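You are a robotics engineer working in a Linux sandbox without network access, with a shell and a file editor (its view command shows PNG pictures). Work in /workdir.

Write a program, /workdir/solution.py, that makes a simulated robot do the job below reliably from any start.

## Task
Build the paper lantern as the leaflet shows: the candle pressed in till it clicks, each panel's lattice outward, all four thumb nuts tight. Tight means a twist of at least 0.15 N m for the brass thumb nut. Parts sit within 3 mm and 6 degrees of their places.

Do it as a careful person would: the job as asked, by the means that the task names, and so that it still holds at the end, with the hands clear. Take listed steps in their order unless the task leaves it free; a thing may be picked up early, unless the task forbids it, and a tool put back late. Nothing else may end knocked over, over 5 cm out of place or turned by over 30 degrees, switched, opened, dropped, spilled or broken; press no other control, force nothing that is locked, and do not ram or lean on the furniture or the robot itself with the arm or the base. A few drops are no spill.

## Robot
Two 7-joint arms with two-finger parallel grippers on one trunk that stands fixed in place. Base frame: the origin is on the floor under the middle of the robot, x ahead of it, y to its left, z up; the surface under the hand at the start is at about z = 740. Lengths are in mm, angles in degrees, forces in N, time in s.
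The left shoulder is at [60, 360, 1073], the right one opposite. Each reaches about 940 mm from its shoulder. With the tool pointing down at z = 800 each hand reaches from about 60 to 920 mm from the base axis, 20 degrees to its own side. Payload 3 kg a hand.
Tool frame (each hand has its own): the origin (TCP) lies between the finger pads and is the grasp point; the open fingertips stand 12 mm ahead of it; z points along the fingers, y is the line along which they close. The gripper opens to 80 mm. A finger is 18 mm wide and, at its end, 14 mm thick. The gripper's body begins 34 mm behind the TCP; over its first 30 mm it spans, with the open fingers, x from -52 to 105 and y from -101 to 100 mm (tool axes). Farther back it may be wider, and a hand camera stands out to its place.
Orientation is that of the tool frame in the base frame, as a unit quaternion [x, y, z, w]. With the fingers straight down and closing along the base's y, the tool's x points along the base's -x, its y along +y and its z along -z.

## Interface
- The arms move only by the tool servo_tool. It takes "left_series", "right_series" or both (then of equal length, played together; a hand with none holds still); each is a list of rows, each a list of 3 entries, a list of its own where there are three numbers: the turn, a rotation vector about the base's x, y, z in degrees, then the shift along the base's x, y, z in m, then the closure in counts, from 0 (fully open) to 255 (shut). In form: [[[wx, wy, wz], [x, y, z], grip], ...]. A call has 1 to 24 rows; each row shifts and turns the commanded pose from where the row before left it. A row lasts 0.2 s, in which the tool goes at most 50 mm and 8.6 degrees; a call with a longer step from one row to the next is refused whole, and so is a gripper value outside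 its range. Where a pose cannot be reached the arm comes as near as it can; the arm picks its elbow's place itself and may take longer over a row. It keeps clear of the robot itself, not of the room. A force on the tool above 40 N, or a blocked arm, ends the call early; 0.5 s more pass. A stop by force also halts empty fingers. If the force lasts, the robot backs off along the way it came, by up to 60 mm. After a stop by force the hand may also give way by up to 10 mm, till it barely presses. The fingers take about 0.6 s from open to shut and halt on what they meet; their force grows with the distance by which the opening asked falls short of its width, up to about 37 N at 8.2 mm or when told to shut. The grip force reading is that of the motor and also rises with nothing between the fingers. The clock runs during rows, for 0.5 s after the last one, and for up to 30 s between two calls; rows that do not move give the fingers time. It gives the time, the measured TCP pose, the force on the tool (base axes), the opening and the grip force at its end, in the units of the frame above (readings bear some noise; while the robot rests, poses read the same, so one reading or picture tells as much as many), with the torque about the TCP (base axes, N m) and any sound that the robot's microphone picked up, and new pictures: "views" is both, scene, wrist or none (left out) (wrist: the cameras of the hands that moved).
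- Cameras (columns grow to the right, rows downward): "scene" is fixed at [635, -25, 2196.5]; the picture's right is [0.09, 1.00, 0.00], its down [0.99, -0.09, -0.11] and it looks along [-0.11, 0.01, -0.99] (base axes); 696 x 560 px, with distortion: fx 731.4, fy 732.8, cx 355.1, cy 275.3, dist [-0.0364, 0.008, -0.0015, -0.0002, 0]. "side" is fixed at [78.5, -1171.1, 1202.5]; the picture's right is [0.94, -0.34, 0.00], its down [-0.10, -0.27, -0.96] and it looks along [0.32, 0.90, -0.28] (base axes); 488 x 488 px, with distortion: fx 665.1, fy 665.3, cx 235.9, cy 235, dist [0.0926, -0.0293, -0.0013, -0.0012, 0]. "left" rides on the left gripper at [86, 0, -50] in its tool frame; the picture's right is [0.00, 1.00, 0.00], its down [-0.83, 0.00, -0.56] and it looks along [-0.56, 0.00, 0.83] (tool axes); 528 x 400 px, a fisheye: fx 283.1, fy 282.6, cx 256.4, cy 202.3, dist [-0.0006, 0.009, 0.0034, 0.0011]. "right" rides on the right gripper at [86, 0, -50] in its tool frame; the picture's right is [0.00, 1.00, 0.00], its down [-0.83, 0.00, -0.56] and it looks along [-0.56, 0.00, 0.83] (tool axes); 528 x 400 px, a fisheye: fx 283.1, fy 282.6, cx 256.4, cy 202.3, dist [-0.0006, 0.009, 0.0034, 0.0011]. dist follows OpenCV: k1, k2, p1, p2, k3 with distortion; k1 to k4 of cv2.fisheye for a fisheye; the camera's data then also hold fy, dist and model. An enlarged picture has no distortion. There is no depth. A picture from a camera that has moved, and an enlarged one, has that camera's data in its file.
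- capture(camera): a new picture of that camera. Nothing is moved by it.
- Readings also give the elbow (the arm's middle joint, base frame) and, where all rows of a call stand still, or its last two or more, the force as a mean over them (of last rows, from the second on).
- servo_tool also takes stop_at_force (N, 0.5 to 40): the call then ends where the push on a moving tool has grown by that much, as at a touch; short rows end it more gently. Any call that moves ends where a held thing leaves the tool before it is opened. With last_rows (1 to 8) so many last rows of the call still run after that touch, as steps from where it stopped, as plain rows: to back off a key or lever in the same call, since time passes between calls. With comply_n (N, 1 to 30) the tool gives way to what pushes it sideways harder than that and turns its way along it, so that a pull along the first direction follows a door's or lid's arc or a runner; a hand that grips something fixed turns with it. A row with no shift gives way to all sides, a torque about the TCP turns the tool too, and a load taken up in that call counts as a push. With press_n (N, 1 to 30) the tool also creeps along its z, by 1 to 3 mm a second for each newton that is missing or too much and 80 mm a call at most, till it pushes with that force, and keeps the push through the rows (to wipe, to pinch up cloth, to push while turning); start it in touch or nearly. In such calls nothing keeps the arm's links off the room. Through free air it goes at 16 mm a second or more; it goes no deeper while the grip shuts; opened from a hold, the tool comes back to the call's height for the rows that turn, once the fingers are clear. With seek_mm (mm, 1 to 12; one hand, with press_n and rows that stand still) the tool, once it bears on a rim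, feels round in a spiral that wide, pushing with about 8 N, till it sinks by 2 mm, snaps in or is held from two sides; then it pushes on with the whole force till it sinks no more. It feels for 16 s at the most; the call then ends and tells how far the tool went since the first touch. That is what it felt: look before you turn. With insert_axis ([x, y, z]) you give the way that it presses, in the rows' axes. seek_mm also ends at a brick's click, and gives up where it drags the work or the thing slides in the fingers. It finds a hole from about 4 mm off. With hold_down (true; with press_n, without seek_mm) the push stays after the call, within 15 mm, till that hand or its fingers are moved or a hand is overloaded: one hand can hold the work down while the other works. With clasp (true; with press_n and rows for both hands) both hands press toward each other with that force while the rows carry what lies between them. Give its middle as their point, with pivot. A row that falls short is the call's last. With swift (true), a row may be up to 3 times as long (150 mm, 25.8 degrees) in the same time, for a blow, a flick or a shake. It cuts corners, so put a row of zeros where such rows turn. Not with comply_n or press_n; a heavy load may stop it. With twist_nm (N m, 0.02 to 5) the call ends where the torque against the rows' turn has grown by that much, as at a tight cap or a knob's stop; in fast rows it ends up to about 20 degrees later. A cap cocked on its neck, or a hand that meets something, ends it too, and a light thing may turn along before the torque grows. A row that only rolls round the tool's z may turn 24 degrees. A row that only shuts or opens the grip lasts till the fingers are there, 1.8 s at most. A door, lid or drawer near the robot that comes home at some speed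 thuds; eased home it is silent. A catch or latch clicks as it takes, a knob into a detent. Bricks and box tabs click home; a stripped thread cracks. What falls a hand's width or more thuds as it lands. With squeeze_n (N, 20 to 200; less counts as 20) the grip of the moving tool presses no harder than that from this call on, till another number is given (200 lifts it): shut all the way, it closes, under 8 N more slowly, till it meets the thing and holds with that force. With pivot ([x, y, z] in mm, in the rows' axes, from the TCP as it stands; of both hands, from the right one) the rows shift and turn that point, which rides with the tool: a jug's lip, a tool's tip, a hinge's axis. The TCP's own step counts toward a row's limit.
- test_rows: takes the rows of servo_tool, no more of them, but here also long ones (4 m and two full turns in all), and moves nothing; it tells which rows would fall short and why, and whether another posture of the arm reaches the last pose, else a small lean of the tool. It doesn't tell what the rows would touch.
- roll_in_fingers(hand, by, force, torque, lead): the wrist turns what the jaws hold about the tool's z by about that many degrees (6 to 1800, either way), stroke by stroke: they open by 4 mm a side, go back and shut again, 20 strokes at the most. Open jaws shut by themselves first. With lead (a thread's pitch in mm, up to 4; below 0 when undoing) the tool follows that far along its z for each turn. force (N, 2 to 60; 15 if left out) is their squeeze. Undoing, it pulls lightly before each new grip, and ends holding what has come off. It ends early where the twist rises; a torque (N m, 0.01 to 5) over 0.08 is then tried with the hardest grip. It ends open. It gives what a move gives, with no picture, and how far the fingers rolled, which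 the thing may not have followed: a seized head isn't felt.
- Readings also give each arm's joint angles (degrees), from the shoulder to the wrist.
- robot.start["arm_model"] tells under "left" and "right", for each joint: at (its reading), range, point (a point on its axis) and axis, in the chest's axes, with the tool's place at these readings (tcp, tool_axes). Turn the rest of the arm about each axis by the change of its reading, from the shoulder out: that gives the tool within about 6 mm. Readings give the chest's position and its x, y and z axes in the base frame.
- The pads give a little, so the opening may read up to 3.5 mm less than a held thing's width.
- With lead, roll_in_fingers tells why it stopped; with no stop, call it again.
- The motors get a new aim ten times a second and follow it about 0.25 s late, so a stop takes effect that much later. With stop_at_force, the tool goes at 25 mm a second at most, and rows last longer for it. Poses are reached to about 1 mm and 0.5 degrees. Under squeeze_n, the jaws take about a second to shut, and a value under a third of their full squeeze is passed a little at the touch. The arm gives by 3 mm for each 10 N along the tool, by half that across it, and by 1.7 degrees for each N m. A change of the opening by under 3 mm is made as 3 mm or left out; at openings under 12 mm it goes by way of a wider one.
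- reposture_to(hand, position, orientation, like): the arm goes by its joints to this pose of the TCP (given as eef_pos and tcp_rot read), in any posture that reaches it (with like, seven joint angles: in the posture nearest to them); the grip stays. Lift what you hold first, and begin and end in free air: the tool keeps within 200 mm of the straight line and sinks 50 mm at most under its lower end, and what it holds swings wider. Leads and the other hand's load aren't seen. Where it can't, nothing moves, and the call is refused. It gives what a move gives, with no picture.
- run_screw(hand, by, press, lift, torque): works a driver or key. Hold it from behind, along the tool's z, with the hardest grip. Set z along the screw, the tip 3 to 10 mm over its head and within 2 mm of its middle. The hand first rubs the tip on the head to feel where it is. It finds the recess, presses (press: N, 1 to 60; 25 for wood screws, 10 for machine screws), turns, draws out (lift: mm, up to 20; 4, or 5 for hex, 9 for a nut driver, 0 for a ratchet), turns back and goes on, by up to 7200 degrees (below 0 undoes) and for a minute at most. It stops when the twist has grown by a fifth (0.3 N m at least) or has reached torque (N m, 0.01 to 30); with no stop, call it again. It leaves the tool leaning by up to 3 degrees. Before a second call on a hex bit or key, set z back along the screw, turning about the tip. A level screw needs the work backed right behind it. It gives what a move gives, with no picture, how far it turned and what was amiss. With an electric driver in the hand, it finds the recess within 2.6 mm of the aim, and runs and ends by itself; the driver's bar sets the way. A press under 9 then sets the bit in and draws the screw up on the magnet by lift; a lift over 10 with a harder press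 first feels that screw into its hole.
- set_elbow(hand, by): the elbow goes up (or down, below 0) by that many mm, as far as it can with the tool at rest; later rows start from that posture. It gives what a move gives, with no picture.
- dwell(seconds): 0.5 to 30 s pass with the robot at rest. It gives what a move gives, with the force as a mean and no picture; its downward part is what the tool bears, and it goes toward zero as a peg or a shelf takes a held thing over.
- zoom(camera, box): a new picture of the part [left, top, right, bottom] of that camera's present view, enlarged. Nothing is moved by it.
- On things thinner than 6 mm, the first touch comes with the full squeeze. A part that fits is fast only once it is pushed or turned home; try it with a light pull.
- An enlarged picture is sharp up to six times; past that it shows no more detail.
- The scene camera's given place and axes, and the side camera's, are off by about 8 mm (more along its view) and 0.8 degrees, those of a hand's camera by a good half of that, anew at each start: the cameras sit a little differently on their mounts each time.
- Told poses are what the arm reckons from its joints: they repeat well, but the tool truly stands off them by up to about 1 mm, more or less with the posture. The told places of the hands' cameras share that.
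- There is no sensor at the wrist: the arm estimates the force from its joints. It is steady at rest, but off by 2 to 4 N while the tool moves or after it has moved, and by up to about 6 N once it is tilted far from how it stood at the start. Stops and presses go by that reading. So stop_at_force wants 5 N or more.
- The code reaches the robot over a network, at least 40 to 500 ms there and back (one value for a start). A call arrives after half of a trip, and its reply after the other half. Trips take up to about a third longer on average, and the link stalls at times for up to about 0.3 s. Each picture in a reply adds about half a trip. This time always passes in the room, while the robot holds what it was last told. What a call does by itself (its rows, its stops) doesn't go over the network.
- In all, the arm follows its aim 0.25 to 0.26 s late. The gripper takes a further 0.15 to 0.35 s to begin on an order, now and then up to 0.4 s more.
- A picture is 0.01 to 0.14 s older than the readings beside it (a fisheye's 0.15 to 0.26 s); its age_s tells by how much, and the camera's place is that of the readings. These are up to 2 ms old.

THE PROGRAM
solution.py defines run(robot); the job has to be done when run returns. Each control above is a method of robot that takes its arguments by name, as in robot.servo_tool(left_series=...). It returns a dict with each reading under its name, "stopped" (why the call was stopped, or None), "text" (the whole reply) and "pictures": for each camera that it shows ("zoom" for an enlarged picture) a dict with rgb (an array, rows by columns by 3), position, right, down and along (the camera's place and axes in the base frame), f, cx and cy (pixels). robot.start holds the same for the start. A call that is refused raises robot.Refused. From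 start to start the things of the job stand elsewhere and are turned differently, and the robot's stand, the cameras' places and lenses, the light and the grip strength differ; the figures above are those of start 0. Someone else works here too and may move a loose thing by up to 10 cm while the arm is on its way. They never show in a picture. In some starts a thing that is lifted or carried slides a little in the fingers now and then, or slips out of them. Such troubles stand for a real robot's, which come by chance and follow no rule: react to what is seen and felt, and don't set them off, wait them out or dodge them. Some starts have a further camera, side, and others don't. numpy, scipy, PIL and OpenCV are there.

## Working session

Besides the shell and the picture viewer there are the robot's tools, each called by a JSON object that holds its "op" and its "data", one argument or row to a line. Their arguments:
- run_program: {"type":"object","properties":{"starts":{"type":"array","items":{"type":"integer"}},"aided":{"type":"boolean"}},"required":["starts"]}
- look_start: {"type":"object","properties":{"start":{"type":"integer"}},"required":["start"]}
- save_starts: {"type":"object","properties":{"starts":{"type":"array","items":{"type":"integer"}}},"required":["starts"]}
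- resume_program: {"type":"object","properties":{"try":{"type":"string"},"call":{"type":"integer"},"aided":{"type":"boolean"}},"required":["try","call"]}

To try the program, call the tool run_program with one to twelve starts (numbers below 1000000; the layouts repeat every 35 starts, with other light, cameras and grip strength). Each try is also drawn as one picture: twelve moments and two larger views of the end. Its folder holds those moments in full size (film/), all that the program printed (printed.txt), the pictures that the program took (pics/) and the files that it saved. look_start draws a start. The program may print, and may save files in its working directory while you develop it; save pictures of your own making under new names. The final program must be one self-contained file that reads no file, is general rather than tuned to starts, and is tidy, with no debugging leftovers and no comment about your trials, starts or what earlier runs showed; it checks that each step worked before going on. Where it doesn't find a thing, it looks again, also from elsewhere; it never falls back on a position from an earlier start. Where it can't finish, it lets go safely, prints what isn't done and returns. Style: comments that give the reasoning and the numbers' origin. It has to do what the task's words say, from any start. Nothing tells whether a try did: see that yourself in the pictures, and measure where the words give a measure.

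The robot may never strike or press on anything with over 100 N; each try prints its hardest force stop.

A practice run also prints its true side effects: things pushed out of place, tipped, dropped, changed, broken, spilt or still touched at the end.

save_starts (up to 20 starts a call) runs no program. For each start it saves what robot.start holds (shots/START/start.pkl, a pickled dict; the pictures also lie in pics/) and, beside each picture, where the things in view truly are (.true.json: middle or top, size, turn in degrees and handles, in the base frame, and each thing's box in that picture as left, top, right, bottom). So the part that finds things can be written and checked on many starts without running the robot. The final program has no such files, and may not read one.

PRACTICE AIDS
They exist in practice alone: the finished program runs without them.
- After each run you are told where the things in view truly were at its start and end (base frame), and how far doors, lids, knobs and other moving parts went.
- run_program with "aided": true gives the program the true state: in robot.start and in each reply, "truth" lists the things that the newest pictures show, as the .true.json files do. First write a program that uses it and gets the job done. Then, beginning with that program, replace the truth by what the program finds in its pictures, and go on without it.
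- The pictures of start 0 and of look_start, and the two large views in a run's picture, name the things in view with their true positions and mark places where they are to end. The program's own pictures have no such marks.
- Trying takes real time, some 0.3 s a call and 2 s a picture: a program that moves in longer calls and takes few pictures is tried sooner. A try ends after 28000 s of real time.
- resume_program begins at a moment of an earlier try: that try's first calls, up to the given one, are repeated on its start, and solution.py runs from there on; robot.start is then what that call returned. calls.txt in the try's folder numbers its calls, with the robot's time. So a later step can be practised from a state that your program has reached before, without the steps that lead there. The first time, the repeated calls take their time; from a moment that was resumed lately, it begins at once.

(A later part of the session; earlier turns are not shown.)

{"op": "run_program", "data": {
  "starts": [22,38,28,31,49,53,47,69,19,23,24,26]
}}

```text
start 22: the program ran to its end; ended at 1757 s after 661 calls; force stops 0; side effects: none; picture: runs/035_start22/film.png
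truly, at the start (base frame, mm): lantern base middle [526.0, 4.0, 760.0], turned 76.0 degrees; lantern post middle [663.0, -131.0, 835.0], turned 11.0 degrees; paper panel middle [511.0, 205.0, 812.0], turned -76.0 degrees; lantern post middle [675.0, -190.0, 835.0], turned -79.0 degrees; paper panel middle [554.0, 216.0, 812.0], turned -76.0 degrees; lantern post middle [734.0, -178.0, 835.0], turned 101.0 degrees; paper panel middle [589.0, 224.0, 812.0], turned -76.0 degrees; lantern post middle [722.0, -119.0, 835.0], turned -169.0 degrees; paper panel middle [632.0, 235.0, 812.0], turned -76.0 degrees; lantern top frame middle [583.0, 440.0, 747.0], turned 95.0 degrees; candle middle [668.0, -3.0, 758.0], turned -123.0 degrees; brass thumb nut middle [809.0, -347.0, 748.0], turned -95.0 degrees; brass thumb nut middle [471.0, -203.0, 748.0], turned -15.0 degrees; brass thumb nut middle [527.0, -263.0, 748.0], turned 15.0 degrees; brass thumb nut middle [693.0, -268.0, 748.0], turned -45.0 degrees; panel stand middle [571.0, 220.0, 753.0], turned -76.0 degrees
truly, at the end (base frame, mm): lantern base middle [426.0, -23.0, 760.0], turned 42.0 degrees; lantern post middle [422.0, -108.0, 837.0], turned 38.0 degrees; paper panel middle [381.0, -63.0, 834.0], turned -48.0 degrees; lantern post middle [341.0, -18.0, 837.0], turned -51.0 degrees; paper panel middle [471.0, 17.0, 834.0], turned 133.0 degrees; lantern post middle [511.0, -28.0, 837.0], turned 128.0 degrees; paper panel middle [466.0, -68.0, 834.0], turned 42.0 degrees; lantern post middle [431.0, 61.0, 837.0], turned -142.0 degrees; paper panel middle [386.0, 21.0, 834.0], turned -138.0 degrees; lantern top frame middle [427.0, -22.0, 907.0], turned 42.0 degrees; candle middle [426.0, -23.0, 800.0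], turned -73.0 degrees; brass thumb nut middle [431.0, 61.0, 923.0], turned -43.0 degrees; brass thumb nut middle [511.0, -28.0, 923.0], turned -92.0 degrees; brass thumb nut middle [341.0, -19.0, 922.0], turned 73.0 degrees; brass thumb nut middle [421.0, -108.0, 922.0], turned -102.0 degrees
Setback: the fingers closed to 36.9 mm, not on the nut
The lantern is built.
real 2353s cpu 111s sim 1757s calls 661

start 38: the program ran to its end; ended at 2490 s after 1144 calls; force stops 1, the hardest at 40 N; side effects: none; picture: runs/035_start38/film.png
truly, at the start (base frame, mm): lantern base middle [717.0, -70.0, 760.0], turned -6.0 degrees; lantern post middle [677.0, -214.0, 835.0], turned -19.0 degrees; paper panel middle [643.0, 137.0, 812.0], turned -90.0 degrees; lantern post middle [657.0, -271.0, 835.0], turned -109.0 degrees; paper panel middle [687.0, 137.0, 812.0], turned -90.0 degrees; lantern post middle [714.0, -290.0, 835.0], turned 71.0 degrees; paper panel middle [723.0, 137.0, 812.0], turned -90.0 degrees; lantern post middle [734.0, -234.0, 835.0], turned 161.0 degrees; paper panel middle [767.0, 138.0, 812.0], turned -90.0 degrees; lantern top frame middle [567.0, 322.0, 747.0], turned 172.0 degrees; candle middle [738.0, -418.0, 758.0], turned 5.0 degrees; brass thumb nut middle [921.0, -242.0, 748.0], turned 136.0 degrees; brass thumb nut middle [462.0, -82.0, 748.0], turned -16.0 degrees; brass thumb nut middle [804.0, -245.0, 748.0], turned -56.0 degrees; brass thumb nut middle [581.0, -190.0, 748.0], turned 74.0 degrees; post stand middle [696.0, -252.0, 754.0], turned -109.0 degrees
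truly, at the end (base frame, mm): lantern base middle [445.0, 49.0, 760.0], turned -39.0 degrees; lantern post middle [361.0, 39.0, 837.0], turned -43.0 degrees; paper panel middle [398.0, 86.0, 834.0], turned -128.0 degrees; lantern post middle [529.0, 58.0, 837.0], turned 141.0 degrees; paper panel middle [483.0, 96.0, 834.0], turned 142.0 degrees; lantern post middle [454.0, -35.0, 837.0], turned 48.0 degrees; paper panel middle [492.0, 11.0, 834.0], turned 51.0 degrees; lantern post middle [436.0, 133.0, 837.0], turned -133.0 degrees; paper panel middle [408.0, 2.0, 834.0], turned -38.0 degrees; lantern top frame middle [444.0, 49.0, 907.0], turned 142.0 degrees; candle middle [445.0, 49.0, 800.0], turned 51.0 degrees; brass thumb nut middle [921.0, -242.0, 748.0], turned 136.0 degrees; brass thumb nut middle [454.0, -36.0, 922.0], turned -80.0 degrees; brass thumb nut middle [436.0, 133.0, 923.0], turned -8.0 degrees; brass thumb nut middle [361.0, 39.0, 923.0], turned 113.0 degrees
Setback: the post did not lie in the fingers as it should
Setback: the fingers closed to 37.0 mm, not on the nut
Setback: the nut is not to be seen
Setback: the nut is not to be seen
Setback: the nut is not to be seen
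Setback: the right arm fell short of its goal
Setback: the right arm fell short of its goal
Setback: the right arm fell short of its goal
Setback: the right arm fell short of its goal
Setback: the right arm fell short of its goal
Setback: the right arm fell short of its goal
Setback: the right arm fell short of its goal
Setback: the left arm fell short of its goal
Setback: the right arm fell short of its goal
Setback: the right arm fell short of its goal
Setback: the right arm fell short of its goal
Setback: the right arm fell short of its goal
Setback: the right arm fell short of its goal
Setback: the right arm fell short of its goal
Setback: the right arm fell short of its goal
Giving up: a step failed again and again
Not done, left to fit: 1 of 4 thumb nuts
real 2525s cpu 246s sim 2490s calls 1144

start 28: the program ran to its end; ended at 808 s after 453 calls; force stops 0; side effects: none; picture: runs/035_start28/film.png
truly, at the start (base frame, mm): lantern base middle [617.0, -43.0, 760.0], turned -14.0 degrees; lantern post middle [757.0, -161.0, 835.0], turned 6.0 degrees; paper panel middle [665.0, 127.0, 812.0], turned -52.0 degrees; lantern post middle [764.0, -220.0, 835.0], turned -84.0 degrees; paper panel middle [700.0, 155.0, 812.0], turned -52.0 degrees; lantern post middle [823.0, -214.0, 835.0], turned 96.0 degrees; paper panel middle [728.0, 177.0, 812.0], turned -52.0 degrees; lantern post middle [817.0, -155.0, 835.0], turned -174.0 degrees; paper panel middle [763.0, 204.0, 812.0], turned -52.0 degrees; lantern top frame middle [751.0, 424.0, 747.0], turned -174.0 degrees; candle middle [659.0, -254.0, 758.0], turned 143.0 degrees; brass thumb nut middle [885.0, -249.0, 748.0], turned -13.0 degrees; brass thumb nut middle [888.0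, -67.0, 748.0], turned -129.0 degrees; brass thumb nut middle [523.0, -444.0, 748.0], turned -159.0 degrees; brass thumb nut middle [701.0, -332.0, 748.0], turned -165.0 degrees; post stand middle [790.0, -188.0, 754.0], turned -84.0 degrees
truly, at the end (base frame, mm): lantern base middle [491.0, 15.0, 760.0], turned -38.0 degrees; lantern post middle [501.0, -70.0, 837.0], turned 52.0 degrees; paper panel middle [453.0, -32.0, 834.0], turned -39.0 degrees; lantern post middle [406.0, 5.0, 837.0], turned -38.0 degrees; paper panel middle [538.0, -23.0, 834.0], turned 52.0 degrees; lantern post middle [575.0, 25.0, 837.0], turned 142.0 degrees; paper panel middle [724.0, 186.0, 822.0], turned -53.0 degrees; lantern post middle [481.0, 99.0, 837.0], turned -128.0 degrees; paper panel middle [443.0, 52.0, 834.0], turned -129.0 degrees; lantern top frame middle [751.0, 424.0, 747.0], turned -174.0 degrees; candle middle [491.0, 15.0, 800.0], turned -150.0 degrees; brass thumb nut middle [885.0, -249.0, 748.0], turned -13.0 degrees; brass thumb nut middle [888.0, -67.0, 748.0], turned -129.0 degrees; brass thumb nut middle [523.0, -444.0, 748.0], turned -159.0 degrees; brass thumb nut middle [701.0, -332.0, 748.0], turned -165.0 degrees
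Setback: the candle did not lie in the fingers as it should
Setback: the panel has slipped from the fingers
Giving up: the panel that has fallen is not to be seen
Not done, left to fit: 1 of 4 panels, 1 of 1 top frame, 4 of 4 thumb nuts
real 804s cpu 125s sim 808s calls 453

start 31: the program ran to its end; ended at 1336 s after 574 calls; force stops 0; side effects: none; picture: runs/035_start31/film.png
truly, at the start (base frame, mm): lantern base middle [791.0, 99.0, 760.0], turned 12.0 degrees; lantern post middle [792.0, -45.0, 835.0], turned -2.0 degrees; paper panel middle [638.0, 295.0, 812.0], turned -86.0 degrees; lantern post middle [790.0, -105.0, 835.0], turned -92.0 degrees; paper panel middle [683.0, 298.0, 812.0], turned -86.0 degrees; lantern post middle [850.0, -108.0, 835.0], turned 88.0 degrees; paper panel middle [718.0, 301.0, 812.0], turned -86.0 degrees; lantern post middle [852.0, -48.0, 835.0], turned 178.0 degrees; paper panel middle [762.0, 304.0, 812.0], turned -86.0 degrees; lantern top frame middle [837.0, 529.0, 747.0], turned -77.0 degrees; candle middle [832.0, -196.0, 758.0], turned -2.0 degrees; brass thumb nut middle [522.0, 20.0, 748.0], turned -142.0 degrees; brass thumb nut middle [640.0, 124.0, 748.0], turned 143.0 degrees; brass thumb nut middle [743.0, -180.0, 748.0], turned -109.0 degrees; brass thumb nut middle [923.0, -251.0, 748.0], turned 98.0 degrees; post stand middle [821.0, -77.0, 754.0], turned -92.0 degrees
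truly, at the end (base frame, mm): lantern base middle [455.0, 138.0, 760.0], turned -29.0 degrees; lantern post middle [479.0, 57.0, 837.0], turned 57.0 degrees; paper panel middle [426.0, 86.0, 834.0], turned -28.0 degrees; lantern post middle [373.0, 115.0, 837.0], turned -28.0 degrees; paper panel middle [508.0, 110.0, 834.0], turned 62.0 degrees; lantern post middle [537.0, 162.0, 837.0], turned 151.0 degrees; paper panel middle [484.0, 191.0, 834.0], turned 152.0 degrees; lantern post middle [431.0, 220.0, 837.0], turned -123.0 degrees; paper panel middle [402.0, 167.0, 834.0], turned -118.0 degrees; lantern top frame middle [455.0, 138.0, 907.0], turned -118.0 degrees; candle middle [455.0, 138.0, 800.0], turned -16.0 degrees; brass thumb nut middle [479.0, 57.0, 923.0], turned 176.0 degrees; brass thumb nut middle [640.0, 124.0, 748.0], turned 143.0 degrees; brass thumb nut middle [431.0, 220.0, 923.0], turned -34.0 degrees; brass thumb nut middle [923.0, -251.0, 748.0], turned 98.0 degrees; panel stand middle [700.0, 299.0, 753.0], turned -86.0 degrees
Setback: the right arm fell short of its goal
Setback: the right arm fell short of its goal
Setback: the right arm fell short of its goal
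Setback: the right arm fell short of its goal
Setback: the right arm fell short of its goal
Setback: the right arm fell short of its goal
Setback: the right arm fell short of its goal
Setback: the right arm fell short of its goal
Setback: the right arm fell short of its goal
Setback: the right arm fell short of its goal
Setback: the right arm fell short of its goal
Setback: the right arm fell short of its goal
Setback: the right arm fell short of its goal
Setback: the right arm fell short of its goal
Setback: the right arm fell short of its goal
Setback: the right arm fell short of its goal
Setback: the right arm fell short of its goal
Setback: the right arm fell short of its goal
Setback: the right arm fell short of its goal
Setback: the right arm fell short of its goal
Giving up: a step failed again and again
Setback: the right arm fell short of its goal
Not done, left to fit: 2 of 4 thumb nuts
real 1523s cpu 75s sim 1336s calls 574

start 49: the program ran to its end; ended at 1498 s after 640 calls; force stops 0; side effects: none; picture: runs/035_start49/film.png
truly, at the start (base frame, mm): lantern base middle [741.0, 58.0, 760.0], turned 0.0 degrees; lantern post middle [720.0, -110.0, 835.0], turned 0.0 degrees; paper panel middle [712.0, 220.0, 812.0], turned -86.0 degrees; lantern post middle [720.0, -170.0, 835.0], turned -90.0 degrees; paper panel middle [756.0, 223.0, 812.0], turned -86.0 degrees; lantern post middle [780.0, -170.0, 835.0], turned 90.0 degrees; paper panel middle [792.0, 226.0, 812.0], turned -86.0 degrees; lantern post middle [780.0, -110.0, 835.0], turned -180.0 degrees; paper panel middle [836.0, 229.0, 812.0], turned -86.0 degrees; lantern top frame middle [785.0, 413.0, 747.0], turned 115.0 degrees; candle middle [651.0,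 -112.0, 758.0], turned 109.0 degrees; brass thumb nut middle [634.0, -391.0, 748.0], turned 33.0 degrees; brass thumb nut middle [821.0, -254.0, 748.0], turned -126.0 degrees; brass thumb nut middle [623.0, -41.0, 748.0], turned -173.0 degrees; brass thumb nut middle [863.0, -98.0, 748.0], turned 20.0 degrees; post stand middle [750.0, -140.0, 754.0], turned -90.0 degrees
truly, at the end (base frame, mm): 
Setback: the right arm fell short of its goal
Setback: the right arm fell short of its goal
Setback: the right arm fell short of its goal
Setback: the right arm fell short of its goal
Setback: the right arm fell short of its goal
Setback: the right arm fell short of its goal
Setback: the post doesn't go into its place
Setback: the nut has slipped from the fingers
Setback: the nut has slipped from the fingers
Setback: no grip takes the nut to its place
Setback: no grip takes the nut to its place
Setback: no grip takes the nut to its place
Setback: no grip takes the nut to its place
Setback: no grip takes the nut to its place
Setback: no grip takes the nut to its place
Setback: no grip takes the nut to its place
Setback: no grip takes the nut to its place
Setback: no grip takes the nut to its place
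Setback: no grip takes the nut to its place
Setback: no grip takes the nut to its place
Setback: no grip takes the nut to its place
Setback: no grip takes the nut to its place
Setback: no grip takes the nut to its place
Setback: no grip takes the nut to its place
Setback: no grip takes the nut to its place
Giving up: a step failed again and again
Not done, left to fit: 2 of 4 thumb nuts
real 1658s cpu 133s sim 1498s calls 640

start 53: the program ran to its end; ended at 1747 s after 656 calls; force stops 1, the hardest at 51 N; side effects: none; picture: runs/035_start53/film.png
truly, at the start (base frame, mm): lantern base middle [712.0, 143.0, 760.0], turned -86.0 degrees; lantern post middle [728.0, -30.0, 835.0], turned 4.0 degrees; paper panel middle [628.0, 392.0, 812.0], turned -112.0 degrees; lantern post middle [732.0, -89.0, 835.0], turned -86.0 degrees; paper panel middle [668.0, 375.0, 812.0], turned -112.0 degrees; lantern post middle [792.0, -86.0, 835.0], turned 94.0 degrees; paper panel middle [701.0, 361.0, 812.0], turned -112.0 degrees; lantern post middle [788.0, -26.0, 835.0], turned -176.0 degrees; paper panel middle [742.0, 344.0, 812.0], turned -112.0 degrees; lantern top frame middle [631.0, 618.0, 747.0], turned 117.0 degrees; candle middle [903.0, -152.0, 758.0], turned 52.0 degrees; brass thumb nut middle [532.0, 70.0, 748.0], turned -42.0 degrees; brass thumb nut middle [533.0, -35.0, 748.0], turned -102.0 degrees; brass thumb nut middle [653.0, -60.0, 748.0], turned -175.0 degrees; brass thumb nut middle [834.0, -149.0, 748.0], turned -119.0 degrees
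truly, at the end (base frame, mm): lantern base middle [429.0, 153.0, 760.0], turned -119.0 degrees; lantern post middle [453.0, 73.0, 837.0], turned 58.0 degrees; paper panel middle [458.0, 206.0, 834.0], turned 152.0 degrees; lantern post middle [348.0, 129.0, 837.0], turned -33.0 degrees; paper panel middle [482.0, 125.0, 834.0], turned 62.0 degrees; lantern post middle [511.0, 177.0, 837.0], turned 147.0 degrees; paper panel middle [400.0, 101.0, 834.0], turned -28.0 degrees; lantern post middle [406.0, 234.0, 837.0], turned -121.0 degrees; paper panel middle [376.0, 182.0, 834.0], turned -118.0 degrees; lantern top frame middle [429.0, 154.0, 907.0], turned 62.0 degrees; candle middle [429.0, 153.0, 800.0], turned -34.0 degrees; brass thumb nut middle [453.0, 73.0, 922.0], turned -106.0 degrees; brass thumb nut middle [511.0, 177.0, 922.0], turned -157.0 degrees; brass thumb nut middle [406.0, 234.0, 922.0], turned -116.0 degrees; brass thumb nut middle [348.0, 129.0, 922.0], turned -60.0 degrees
The lantern is built.
real 2274s cpu 143s sim 1746s calls 656

start 47: the program ran to its end; ended at 1905 s after 707 calls; force stops 0; side effects: none; picture: runs/035_start47/film.png
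truly, at the start (base frame, mm): lantern base middle [672.0, -75.0, 760.0], turned -93.0 degrees; lantern post middle [725.0, -248.0, 835.0], turned -3.0 degrees; paper panel middle [554.0, 132.0, 812.0], turned -109.0 degrees; lantern post middle [722.0, -308.0, 835.0], turned -93.0 degrees; paper panel middle [596.0, 117.0, 812.0], turned -109.0 degrees; lantern post middle [782.0, -311.0, 835.0], turned 87.0 degrees; paper panel middle [629.0, 106.0, 812.0], turned -109.0 degrees; lantern post middle [784.0, -251.0, 835.0], turned 177.0 degrees; paper panel middle [671.0, 91.0, 812.0], turned -109.0 degrees; lantern top frame middle [550.0, 327.0, 747.0], turned 36.0 degrees; candle middle [714.0, -381.0, 758.0], turned 174.0 degrees; brass thumb nut middle [638.0, -381.0, 748.0], turned -136.0 degrees; brass thumb nut middle [683.0, -443.0, 748.0], turned 80.0 degrees; brass thumb nut middle [594.0, -221.0, 748.0], turned -92.0 degrees; brass thumb nut middle [544.0, -268.0, 748.0], turned 6.0 degrees; panel stand middle [612.0, 112.0, 753.0], turned -109.0 degrees
truly, at the end (base frame, mm): lantern base middle [456.0, -106.0, 760.0], turned -50.0 degrees; lantern post middle [448.0, -190.0, 837.0], turned 36.0 degrees; paper panel middle [417.0, -60.0, 834.0], turned -140.0 degrees; lantern post middle [371.0, -98.0, 837.0], turned -54.0 degrees; paper panel middle [502.0, -68.0, 834.0], turned 130.0 degrees; lantern post middle [540.0, -113.0, 837.0], turned 126.0 degrees; paper panel middle [494.0, -152.0, 834.0], turned 40.0 degrees; lantern post middle [463.0, -21.0, 837.0], turned -144.0 degrees; paper panel middle [410.0, -144.0, 834.0], turned -49.0 degrees; lantern top frame middle [456.0, -105.0, 907.0], turned 40.0 degrees; candle middle [456.0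, -106.0, 800.0], turned -146.0 degrees; brass thumb nut middle [463.0, -21.0, 922.0], turned -109.0 degrees; brass thumb nut middle [371.0, -98.0, 922.0], turned 103.0 degrees; brass thumb nut middle [540.0, -113.0, 922.0], turned -67.0 degrees; brass thumb nut middle [448.0, -190.0, 922.0], turned 23.0 degrees
The lantern is built.
real 2480s cpu 106s sim 1905s calls 707

start 69: the program ran to its end; ended at 1796 s after 702 calls; force stops 0; side effects: none; picture: runs/035_start69/film.png
truly, at the start (base frame, mm): lantern base middle [538.0, 82.0, 760.0], turned 167.0 degrees; lantern post middle [825.0, -36.0, 835.0], turned -12.0 degrees; paper panel middle [591.0, 347.0, 812.0], turned -95.0 degrees; lantern post middle [813.0, -95.0, 835.0], turned -102.0 degrees; paper panel middle [635.0, 343.0, 812.0], turned -95.0 degrees; lantern post middle [871.0, -107.0, 835.0], turned 78.0 degrees; paper panel middle [671.0, 340.0, 812.0], turned -95.0 degrees; lantern post middle [884.0, -49.0, 835.0], turned 168.0 degrees; paper panel middle [715.0, 336.0, 812.0], turned -95.0 degrees; lantern top frame middle [695.0, 571.0, 747.0], turned -109.0 degrees; candle middle [854.0, 303.0, 758.0], turned -127.0 degrees; brass thumb nut middle [655.0, -149.0, 748.0], turned -70.0 degrees; brass thumb nut middle [706.0, -134.0, 748.0], turned 178.0 degrees; brass thumb nut middle [843.0, 125.0, 748.0], turned 46.0 degrees; brass thumb nut middle [675.0, 46.0, 748.0], turned -147.0 degrees; panel stand middle [653.0, 341.0, 753.0], turned -95.0 degrees
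truly, at the end (base frame, mm): lantern base middle [495.0, 95.0, 760.0], turned 148.0 degrees; lantern post middle [514.0, 12.0, 837.0], turned 54.0 degrees; paper panel middle [463.0, 44.0, 834.0], turned -31.0 degrees; lantern post middle [476.0, 178.0, 837.0], turned -126.0 degrees; paper panel middle [527.0, 145.0, 834.0], turned 149.0 degrees; lantern post middle [412.0, 76.0, 837.0], turned -36.0 degrees; paper panel middle [546.0, 63.0, 834.0], turned 59.0 degrees; lantern post middle [578.0, 114.0, 837.0], turned 144.0 degrees; paper panel middle [444.0, 127.0, 834.0], turned -121.0 degrees; lantern top frame middle [495.0, 95.0, 907.0], turned -121.0 degrees; candle middle [495.0, 95.0, 800.0], turned -104.0 degrees; brass thumb nut middle [476.0, 178.0, 922.0], turned -7.0 degrees; brass thumb nut middle [514.0, 12.0, 922.0], turned 128.0 degrees; brass thumb nut middle [412.0, 75.0, 922.0], turned -8.0 degrees; brass thumb nut middle [578.0, 114.0, 922.0], turned 161.0 degrees
Setback: the fingers closed to 37.0 mm, not on the nut
The lantern is built.
real 2231s cpu 122s sim 1796s calls 702

start 19: the program ran to its end; ended at 2042 s after 776 calls; force stops 1, the hardest at 40 N; side effects: none; picture: runs/035_start19/film.png
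truly, at the start (base frame, mm): lantern base middle [775.0, 4.0, 760.0], turned -170.0 degrees; lantern post middle [760.0, -135.0, 835.0], turned -2.0 degrees; paper panel middle [654.0, 212.0, 812.0], turned -86.0 degrees; lantern post middle [758.0, -195.0, 835.0], turned -92.0 degrees; paper panel middle [699.0, 215.0, 812.0], turned -86.0 degrees; lantern post middle [818.0, -197.0, 835.0], turned 88.0 degrees; paper panel middle [734.0, 218.0, 812.0], turned -86.0 degrees; lantern post middle [820.0, -137.0, 835.0], turned 178.0 degrees; paper panel middle [778.0, 221.0, 812.0], turned -86.0 degrees; lantern top frame middle [578.0, 433.0, 747.0], turned 98.0 degrees; candle middle [579.0, -358.0, 758.0], turned -38.0 degrees; brass thumb nut middle [698.0, -158.0, 748.0], turned -146.0 degrees; brass thumb nut middle [752.0, -270.0, 748.0], turned -60.0 degrees; brass thumb nut middle [505.0, 93.0, 748.0], turned -124.0 degrees; brass thumb nut middle [552.0, -239.0, 748.0], turned 154.0 degrees; panel stand middle [716.0, 217.0, 753.0], turned -86.0 degrees
truly, at the end (base frame, mm): lantern base middle [431.0, -84.0, 760.0], turned -131.0 degrees; lantern post middle [437.0, -169.0, 837.0], turned 47.0 degrees; paper panel middle [392.0, -130.0, 834.0], turned -40.0 degrees; lantern post middle [346.0, -91.0, 837.0], turned -44.0 degrees; paper panel middle [476.0, -123.0, 834.0], turned 50.0 degrees; lantern post middle [516.0, -78.0, 837.0], turned 135.0 degrees; paper panel middle [470.0, -39.0, 834.0], turned 140.0 degrees; lantern post middle [425.0, 0.0, 837.0], turned -134.0 degrees; paper panel middle [386.0, -46.0, 834.0], turned -130.0 degrees; lantern top frame middle [431.0, -84.0, 907.0], turned 50.0 degrees; candle middle [431.0, -84.0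, 800.0], turned -25.0 degrees; brass thumb nut middle [346.0, -91.0, 922.0], turned -119.0 degrees; brass thumb nut middle [425.0, 0.0, 922.0], turned -29.0 degrees; brass thumb nut middle [437.0, -168.0, 922.0], turned 158.0 degrees; brass thumb nut middle [516.0, -78.0, 922.0], turned -175.0 degrees
Setback: the fingers met something on their way to the base
Setback: the base has slipped from the fingers
The lantern is built.
real 2712s cpu 105s sim 2042s calls 776

start 23: the program ran to its end; ended at 1669 s after 586 calls; force stops 1, the hardest at 44 N; side effects: none; picture: runs/035_start23/film.png
truly, at the start (base frame, mm): lantern base middle [748.0, 47.0, 760.0], turned 102.0 degrees; lantern post middle [763.0, -118.0, 835.0], turned 14.0 degrees; paper panel middle [624.0, 221.0, 812.0], turned -75.0 degrees; lantern post middle [777.0, -176.0, 835.0], turned -76.0 degrees; paper panel middle [667.0, 232.0, 812.0], turned -75.0 degrees; lantern post middle [836.0, -162.0, 835.0], turned 104.0 degrees; paper panel middle [702.0, 242.0, 812.0], turned -75.0 degrees; lantern post middle [822.0, -104.0, 835.0], turned -166.0 degrees; paper panel middle [744.0, 253.0, 812.0], turned -75.0 degrees; lantern top frame middle [657.0, 459.0, 747.0], turned -84.0 degrees; candle middle [553.0, -116.0, 758.0], turned -24.0 degrees; brass thumb nut middle [553.0, -177.0, 748.0], turned 7.0 degrees; brass thumb nut middle [663.0, -154.0, 748.0], turned 26.0 degrees; brass thumb nut middle [512.0, -11.0, 748.0], turned -128.0 degrees; brass thumb nut middle [738.0, -267.0, 748.0], turned 81.0 degrees; post stand middle [800.0, -140.0, 754.0], turned -76.0 degrees
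truly, at the end (base frame, mm): lantern base middle [429.0, 153.0, 760.0], turned 59.0 degrees; lantern post middle [449.0, 71.0, 837.0], turned 55.0 degrees; paper panel middle [397.0, 102.0, 834.0], turned -31.0 degrees; lantern post middle [346.0, 133.0, 837.0], turned -35.0 degrees; paper panel middle [480.0, 122.0, 834.0], turned 59.0 degrees; lantern post middle [511.0, 173.0, 837.0], turned 145.0 degrees; paper panel middle [459.0, 204.0, 834.0], turned 150.0 degrees; lantern post middle [408.0, 235.0, 837.0], turned -125.0 degrees; paper panel middle [377.0, 184.0, 834.0], turned -121.0 degrees; lantern top frame middle [428.0, 153.0, 907.0], turned -121.0 degrees; candle middle [429.0, 153.0, 800.0], turned -15.0 degrees; brass thumb nut middle [346.0, 133.0, 922.0], turned -42.0 degrees; brass thumb nut middle [408.0, 235.0, 922.0], turned 89.0 degrees; brass thumb nut middle [449.0, 71.0, 922.0], turned -180.0 degrees; brass thumb nut middle [511.0, 173.0, 922.0], turned 157.0 degrees
The lantern is built.
real 2155s cpu 84s sim 1668s calls 586

start 24: the program ran to its end; ended at 603 s after 361 calls; force stops 1, the hardest at 40 N; side effects: none; picture: runs/035_start24/film.png
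truly, at the start (base frame, mm): lantern base middle [520.0, -20.0, 760.0], turned -155.0 degrees; lantern post middle [708.0, -141.0, 835.0], turned -1.0 degrees; paper panel middle [679.0, 125.0, 812.0], turned -88.0 degrees; lantern post middle [707.0, -201.0, 835.0], turned -91.0 degrees; paper panel middle [723.0, 126.0, 812.0], turned -88.0 degrees; lantern post middle [767.0, -202.0, 835.0], turned 89.0 degrees; paper panel middle [759.0, 127.0, 812.0], turned -88.0 degrees; lantern post middle [768.0, -142.0, 835.0], turned 179.0 degrees; paper panel middle [803.0, 129.0, 812.0], turned -88.0 degrees; lantern top frame middle [705.0, 346.0, 747.0], turned 30.0 degrees; candle middle [621.0, -273.0, 758.0], turned -13.0 degrees; brass thumb nut middle [430.0, -338.0, 748.0], turned 112.0 degrees; brass thumb nut middle [495.0, -159.0, 748.0], turned -121.0 degrees; brass thumb nut middle [686.0, -265.0, 748.0], turned 67.0 degrees; brass thumb nut middle [672.0, -392.0, 748.0], turned -115.0 degrees; post stand middle [737.0, -172.0, 754.0], turned -91.0 degrees
truly, at the end (base frame, mm): lantern base middle [485.0, 25.0, 760.0], turned -128.0 degrees; lantern post middle [495.0, -59.0, 837.0], turned 52.0 degrees; paper panel middle [439.0, 63.0, 834.0], turned -129.0 degrees; lantern post middle [401.0, 16.0, 837.0], turned -38.0 degrees; paper panel middle [448.0, -21.0, 834.0], turned -38.0 degrees; lantern post middle [570.0, 35.0, 837.0], turned 142.0 degrees; paper panel middle [523.0, 72.0, 834.0], turned 142.0 degrees; lantern post middle [476.0, 110.0, 837.0], turned -128.0 degrees; paper panel middle [803.0, 129.0, 813.0], turned -88.0 degrees; lantern top frame middle [705.0, 346.0, 747.0], turned 30.0 degrees; candle middle [485.0, 25.0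, 800.0], turned 50.0 degrees; brass thumb nut middle [430.0, -338.0, 748.0], turned 112.0 degrees; brass thumb nut middle [495.0, -159.0, 748.0], turned -121.0 degrees; brass thumb nut middle [686.0, -265.0, 748.0], turned 67.0 degrees; brass thumb nut middle [672.0, -392.0, 748.0], turned -115.0 degrees
Setback: no grip takes the panel to its place
Setback: no grip takes the panel to its place
Setback: no grip takes the panel to its place
Setback: no grip takes the panel to its place
Setback: no grip takes the panel to its place
Setback: no grip takes the panel to its place
Setback: no grip takes the panel to its place
Setback: no grip takes the panel to its place
Setback: no grip takes the panel to its place
Setback: no grip takes the panel to its place
Setback: no grip takes the panel to its place
Setback: no grip takes the panel to its place
Setback: no grip takes the panel to its place
Setback: no grip takes the panel to its place
Setback: no grip takes the panel to its place
Setback: no grip takes the panel to its place
Setback: no grip takes the panel to its place
Setback: no grip takes the panel to its place
Setback: no grip takes the panel to its place
Giving up: a step failed again and again
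Not done, left to fit: 1 of 4 panels, 1 of 1 top frame, 4 of 4 thumb nuts
real 609s cpu 47s sim 602s calls 361

start 26: the program ran to its end; ended at 2136 s after 736 calls; force stops 0; side effects: none; picture: runs/035_start26/film.png
truly, at the start (base frame, mm): lantern base middle [713.0, -16.0, 760.0], turned 101.0 degrees; lantern post middle [590.0, -170.0, 835.0], turned -18.0 degrees; paper panel middle [523.0, 163.0, 812.0], turned -63.0 degrees; lantern post middle [571.0, -226.0, 835.0], turned -108.0 degrees; paper panel middle [563.0, 183.0, 812.0], turned -63.0 degrees; lantern post middle [628.0, -245.0, 835.0], turned 72.0 degrees; paper panel middle [595.0, 199.0, 812.0], turned -63.0 degrees; lantern post middle [647.0, -188.0, 835.0], turned 162.0 degrees; paper panel middle [634.0, 218.0, 812.0], turned -63.0 degrees; lantern top frame middle [687.0, 430.0, 747.0], turned -172.0 degrees; candle middle [701.0, -333.0, 758.0], turned -97.0 degrees; brass thumb nut middle [494.0, -228.0, 748.0], turned 165.0 degrees; brass thumb nut middle [574.0, -383.0, 748.0], turned -142.0 degrees; brass thumb nut middle [746.0, -134.0, 748.0], turned -167.0 degrees; brass thumb nut middle [477.0, -52.0, 748.0], turned -171.0 degrees; post stand middle [609.0, -207.0, 754.0], turned -108.0 degrees
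truly, at the end (base frame, mm): lantern base middle [425.0, -46.0, 760.0], turned 132.0 degrees; lantern post middle [341.0, -41.0, 837.0], turned -50.0 degrees; paper panel middle [381.0, -86.0, 834.0], turned -48.0 degrees; lantern post middle [429.0, 39.0, 837.0], turned -142.0 degrees; paper panel middle [465.0, -90.0, 834.0], turned 43.0 degrees; lantern post middle [421.0, -131.0, 837.0], turned 38.0 degrees; paper panel middle [469.0, -5.0, 834.0], turned 133.0 degrees; lantern post middle [509.0, -50.0, 837.0], turned 130.0 degrees; paper panel middle [385.0, -1.0, 834.0], turned -137.0 degrees; lantern top frame middle [425.0, -45.0, 907.0], turned 133.0 degrees; candle middle [425.0, -46.0, 800.0], turned 134.0 degrees; brass thumb nut middle [421.0, -130.0, 922.0], turned 156.0 degrees; brass thumb nut middle [509.0, -50.0, 922.0], turned -114.0 degrees; brass thumb nut middle [341.0, -41.0, 922.0], turned -135.0 degrees; brass thumb nut middle [429.0, 39.0, 922.0], turned -136.0 degrees
Setback: the candle has been moved
Setback: the post did not lie in the fingers as it should
Setback: the nut has left its stud
The lantern is built.
real 2681s cpu 134s sim 2136s calls 736
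```

```bash
cd /workdir; for s in 38 53 19 23 24; do echo == $s; grep -n -B2 -A1 "STOP.*40\|STOP.*force on the tool [^c]\|touch.*[0-9] N" runs/035_start$s/log.txt | cut -c1-260 | head -8; done; echo == 31; grep -n -m1 -B14 -A8 "fell short" runs/035_start31/log.txt | cut -c1-200
```

```text
== 38
110- 132    272     touch stopped in row 4 (  F [1.1, -1.1, 0.6] T [0.05, 0.03, 0.06] o 10.2
111- 132    272     sink_to left (445.9 48.4 823.5|141.1 0.0 -180.0) 12 => 17.41
112: 133    273     STOP stopped in row 3 (left hand): the force on the tool passed its limit at 40 N (the readings are from after the stop); the commanded pose is now the measured one heard snap
113- 133    273     sink_to left (445.9 48.4 823.5|141.1 0.0 -180.0) 20 => 16.31
== 53
201- 160    358     touch stopped in row 4 (  F [-0.9, -1.0, 2.3] T [0.15, -0.27, -0.06] o 9.9
202- 160    358     sink_to left (429.7 153.7 823.5|150.9 0.0 180.0) 12 => 17.00
203: 161    359     STOP stopped in row 3 (left hand): the force on the tool passed its limit at 51 N (the readings are from after the stop); the commanded pose is now the measured one heard snap
204- 161    359     sink_to left (429.7 153.7 823.5|150.9 0.0 180.0) 20 => 16.10
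== 19
63-  47    103     steer 1 miss [ 0.46  0.32 -0.75] lag [-1.34  0.31  0.52] q7 -18.3 -28 stretch 687
64-  48    103     fit 1 base:0.93 | base(0.1 -0.1 -0.1|-0.1 0.0 0.0) 
65:  49    106     touch stopped in row 5 ( stopped in row 5 (right hand): the force on the tool passed its limit at 40 N (the readings are from after the stop); the commanded pose is now the measured one F [0.2, 0.9, -0.5] T [-0.27, 0.2, -0.02] o 58.0
66-  49    106     !! grasp the fingers met something on their way to the base
== 23
72-  55    119     > lower  left base(747.6 48.0 764.0|11.8 -0.1 -0.2) seat(430.0 155.0 740.0|-29.0 0.0 0.0) 0 0 False
73-  57    124       steer 1 miss [0.57 0.27 0.48] lag [ 0.13 -1.05 -0.15] q7 -13.1 -45 stretch 341
74:  58    126       touch stopped in row 6 ( stopped in row 6 (left hand): the force on the tool passed its limit at 44 N (the readings are from after the stop); the commanded pose is now the measured one F [-2.8, 1.5, -1.2] T [-0.07, -0.64, 0.18] o 43.4
75-  58    126       sink_to left (429.8 155.4 778.1|105.9 -0.3 180.0) 6 => 4.22
== 24
94- 117    237     touch stopped in row 4 (  F [-0.2, 1.2, 1.5] T [-0.09, -0.03, 0.09] o 9.7
95- 117    237     sink_to left (483.6 26.4 823.5|141.8 0.0 180.0) 12 => 17.30
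96: 118    238     STOP stopped in row 3 (left hand): the force on the tool passed its limit at 40 N (the readings are from after the stop); the commanded pose is now the measured one heard snap
97- 118    238     sink_to left (483.6 26.4 823.5|141.8 0.0 180.0) 20 => 16.20
== 31
```

```bash
cd /workdir && echo == 49; grep -n -m1 -B8 -A8 "fell short" runs/035_start49/log.txt | cut -c1-200; grep -h "joints\|unwind" runs/035_start49/log.txt | cut -c1-120 | head -14; echo == 24; grep -n -m1 -B8 -A3 "no grip takes the panel" runs/035_start24/log.txt | cut -c1-250; grep -c unwind runs/035_*/log.txt
```

```text
== 49
203- 195    379   > grasp  right post(779.9 -170.2 768.0|90.0 0.0 -0.0) grip(0.0 0.0 122.0|180.0 0.0 180.0)c0.0
204- 196    381     steer 1 miss [ 0.04  0.42 -0.4 ] lag [0.43 0.76 0.93] q7 -47.5 -75 stretch 659
205- 198    384     shut 20.0 36.3
206- 198    384   grasp => [-0.  0.  1.]
207- 200    386   fit 1 post:0.99 | post(0.4 -0.4 -0.7|0.0 0.2 -0.2) 
208- 200    386   gauge_load  right post(780.1 -170.2 791.8|89.9 0.4 -0.1) => 0.99
209- 200    386   > put  right post(780.1 -170.2 791.8|89.9 0.4 -0.1) seat(587.4 120.5 770.0|149.4 0.0 0.0)
210- 200    386     > lower  right post(780.1 -170.2 791.8|89.9 0.4 -0.1) seat(587.4 120.5 770.0|149.4 0.0 0.0) 0 0 False
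211: 201    390       !! lower the right arm fell short of its goal
212- 201    390     > lower  right post(678.0 -16.1 961.6|121.5 0.3 -0.2) seat(587.4 120.5 770.0|149.4 0.0 0.0) 0 0 True
213- 202    390       !! lower the right arm fell short of its goal
214- 203    392     > lower  right post(674.1 -12.7 961.5|122.8 0.4 -0.2) seat(587.4 120.5 770.0|149.4 0.0 0.0) 1 0 True
215- 204    393       !! lower the right arm fell short of its goal
216- 205    394     > lower  right post(672.3 -7.5 964.0|123.3 0.0 -0.6) seat(587.4 120.5 770.0|149.4 0.0 0.0) -1 0 True
217- 206    395       !! lower the right arm fell short of its goal
218- 206    395     > lower  right post(672.3 -7.5 963.9|123.3 0.0 -0.6) seat(587.4 120.5 770.0|149.4 0.0 0.0) 0 1 True
219- 207    396       !! lower the right arm fell short of its goal
  42     85 joints [  14   52   36   49  -27   85 -171] [-48 -30  15 140   8  69 -37]
  42     85 joints [  14   52   36   49  -27   85 -171] [-48 -30  15 140   8  69 -37]
  75    163   unwind left => None
  88    197 unwind right => None
  88    197 joints [  2 -33 -28 140 -16  71 -16] [ -6 -31 -21 140 -12  70 -20]
 105    227 joints [ 25  -1  -4 139   0  26   0] [ -6 -31 -21 140 -12  70 -20]
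 132    279 joints [ 57 -77 -55 134 -56 104  20] [ 20   1  10 131   0  48   0]
 159    327 joints [ 60 -81 -55 134 -58 107  21] [ -8 -31 -19 140 -10  70 -21]
 191    373 joints [ 60 -82 -55 134 -58 108  22] [ -8 -31 -19 140 -10  70 -21]
 225    425 joints [ 48 -65 -55 136 -48  94  13] [ -8 -31 -19 140 -10  70 -21]
 250    463 joints [ 65  30 -16  91   9  60 -12] [ -8 -31 -19 140 -10  70 -21]
 275    498 joints [ 54  34 -16  84  10  63 -22] [ -8 -31 -19 140 -10  70 -21]
 321    578 joints [ 20 -40 -42 139 -27  75  -7] [  7  -9  21 143   6  46 -97]
 349    619 joints [ 20 -40 -42 139 -27  75  -7] [ 22  -2  15 135   1  46   6]
== 24
347- 355    586       touch stopped in row 4 (  F [-0.2, 0.9, -1.1] T [-0.11, 0.02, 0.12] o 4.3
348- 355    586       sink_to left (535.3 62.8 879.5|-38.5 -0.3 180.0) 6 => 4.78
349- 355    586     lower => True
350- 355    586   > finish  left panel(523.1 71.9 769.8|141.6 -0.0 -0.2) seat(523.0 72.7 770.0|141.3 0.0 0.0)
351- 355    586     > release  left panel(523.1 71.9 769.8|141.6 -0.0 -0.2) seat(523.0 72.7 770.0|141.3 0.0 0.0)
352- 358    590     fit 1 panel:1.00 base:0.66 post:0.89 post:0.64 panel:0.15 candle:0.85 | base(0.1 -0.5 -0.8|-0.0 0.0 0.0) panel(-0.5 -0.1 -0.8|0.1 0.0 0.0) 
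353- 359    592 joints [ 11 -36 -35 140 -21  73 -12] [  -9   10   42  122   -9   50 -180]
354- 359    592 > fit_panel 
355: 359    592   !! plan no grip takes the panel to its place
356- 359    592   !! fit_panel no grip takes the panel to its place
357- 359    592 joints [ 11 -36 -35 140 -21  73 -12] [  -9   10   42  122   -9   50 -180]
358- 359    592 > fit_panel 
runs/035_start19/log.txt:4
runs/035_start22/log.txt:2
runs/035_start23/log.txt:3
runs/035_start24/log.txt:2
runs/035_start26/log.txt:3
runs/035_start28/log.txt:4
runs/035_start31/log.txt:2
runs/035_start38/log.txt:3
runs/035_start47/log.txt:3
runs/035_start49/log.txt:2
runs/035_start53/log.txt:4
runs/035_start69/log.txt:3
```

```bash
cd /workdir && echo == 31; tail -32 runs/035_start31/log.txt | cut -c1-200 | head -8;  grep -h "joints\|unwind" runs/035_start31/log.txt | cut -c1-120 | tail -5; tail -25 runs/035_start31/log.txt | head -3 | cut -c1-200; echo == 38; grep -n "fell short\|nut is not\|search nut\|unwind" runs/035_start38/log.txt | cut -c1-150 | head -24;  echo; grep -h unwind runs/035_start{19,22,23,26}/log.txt | cut -c1-50
```

```text
== 31
 501   1150     fit 1 nut:0.89 | nut(-1.1 0.3 -2.0|-0.0 0.0 0.0) 
 503   1153     steer 2 miss [ 0.18  0.33 -0.1 ] lag [ 0.34  0.93 -0.31] q7 102.4 102 stretch 605
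 504   1204     roll None 720.0 5 [430.3, 219.5, 928.4] F [-0.4, 1.3, -1.2] T [-0.13, -0.06, -0.01] None
 505   1204     fit 1 nut:0.87 | nut(0.7 -0.7 -1.9|-0.0 0.0 0.0) 
 509   1208     steer 4 miss [0.05 0.47 0.1 ] lag [-0.3   0.43  0.25] q7 102.7 102 stretch 604
 510   1277     roll None 720.0 6 [431.5, 219.9, 928.6] F [-1.2, 2.4, -1.1] T [-0.27, -0.2, 0.01] None
 511   1277     fit 1 nut:0.91 | nut(-0.5 0.8 -0.4|-0.0 0.0 0.0) 
 512   1278     steer 1 miss [0.07 0.53 0.4 ] lag [0.23 0.19 0.4 ] q7 109.3 109 stretch 605
 321    561 joints [-55 -31  21 140  11  70 -41] [ 16 -12  21 146   6  45   4]
 346    601 joints [-55 -31  21 140  11  70 -41] [  6  -9  16 143   4  46  -9]
 374    642 joints [-55 -31  21 140  11  70 -41] [ 26   0   5 132   0  48  93]
 398    678 joints [-55 -31  21 140  11  70 -41] [ 13 -26  16 150   8  56 -96]
 473   1016 joints [ 39  12   6 114  -2  54 103] [-33 -29   2 140   1  69 -32]
 512   1278     steer 1 miss [0.07 0.53 0.4 ] lag [0.23 0.19 0.4 ] q7 109.3 109 stretch 605
 519   1287     shut 23.1 29.7
 529   1296     twist  right => 0.20
== 38
26:  42     72   search nut(462.6 -81.3 740.0|0.0 0.0 0.0) 0.64
28:  42     72   search nut(803.1 -245.9 740.0|0.0 0.0 0.0) 0.63
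30:  42     72   search nut(580.4 -189.1 740.0|0.0 0.0 0.0) 0.65
60:  73    146   unwind left => None
67:  86    181     unwind right => None
106: 127    263   unwind right => None
446: 466    950     search nut(634.5 -163.2 740.0|8.7 0.0 0.0) 0.72
524: 585   1410   search nut(463.6 -81.0 740.0|0.0 0.0 0.0) 0.66
532: 608   1450         search nut(1073.5 522.8 740.0|-1.2 0.0 0.0) 0.38
535: 608   1450         search nut(1073.5 529.4 740.0|-1.2 0.0 0.0) 0.38
538: 608   1450         search nut(793.5 186.6 740.0|-1.2 0.0 0.0) 0.36
541: 622   1476         !! find_anywhere the nut is not to be seen
550: 646   1524         search nut(1073.5 531.8 740.0|-1.2 0.0 0.0) 0.36
553: 660   1549         search nut(816.5 165.8 740.0|-1.2 0.0 0.0) 0.39
556: 660   1549         search nut(816.5 146.2 740.0|-1.2 0.0 0.0) 0.38
559: 660   1549         !! find_anywhere the nut is not to be seen
568: 684   1599         search nut(793.5 166.2 740.0|-1.2 0.0 0.0) 0.38
571: 684   1599         search nut(793.5 181.2 740.0|-1.2 0.0 0.0) 0.38
574: 698   1625         !! find_anywhere the nut is not to be seen
583: 722   1670         search nut(793.5 167.8 740.0|-1.2 0.0 0.0) 0.34
586: 722   1670         search nut(816.5 133.7 740.0|-1.2 0.0 0.0) 0.37
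589: 728   1685         !! find_anywhere the right arm fell short of its goal
598: 752   1731         search nut(1073.5 591.2 740.0|-1.2 0.0 0.0) 0.38
601: 752   1731         search nut(1073.5 509.7 740.0|-1.2 0.0 0.0) 0.38

  79    171   unwind left => None
 110    227   unwind right => None
 123    256   unwind left => None
 268    464 unwind right => None
  73    154   unwind left => None
 131    261 unwind right => None
  74    162   unwind left => None
  87    194 unwind right => None
 113    243   unwind right => None
 101    232 unwind left => None
 156    350 unwind right => None
 662   1848 unwind right => None
```

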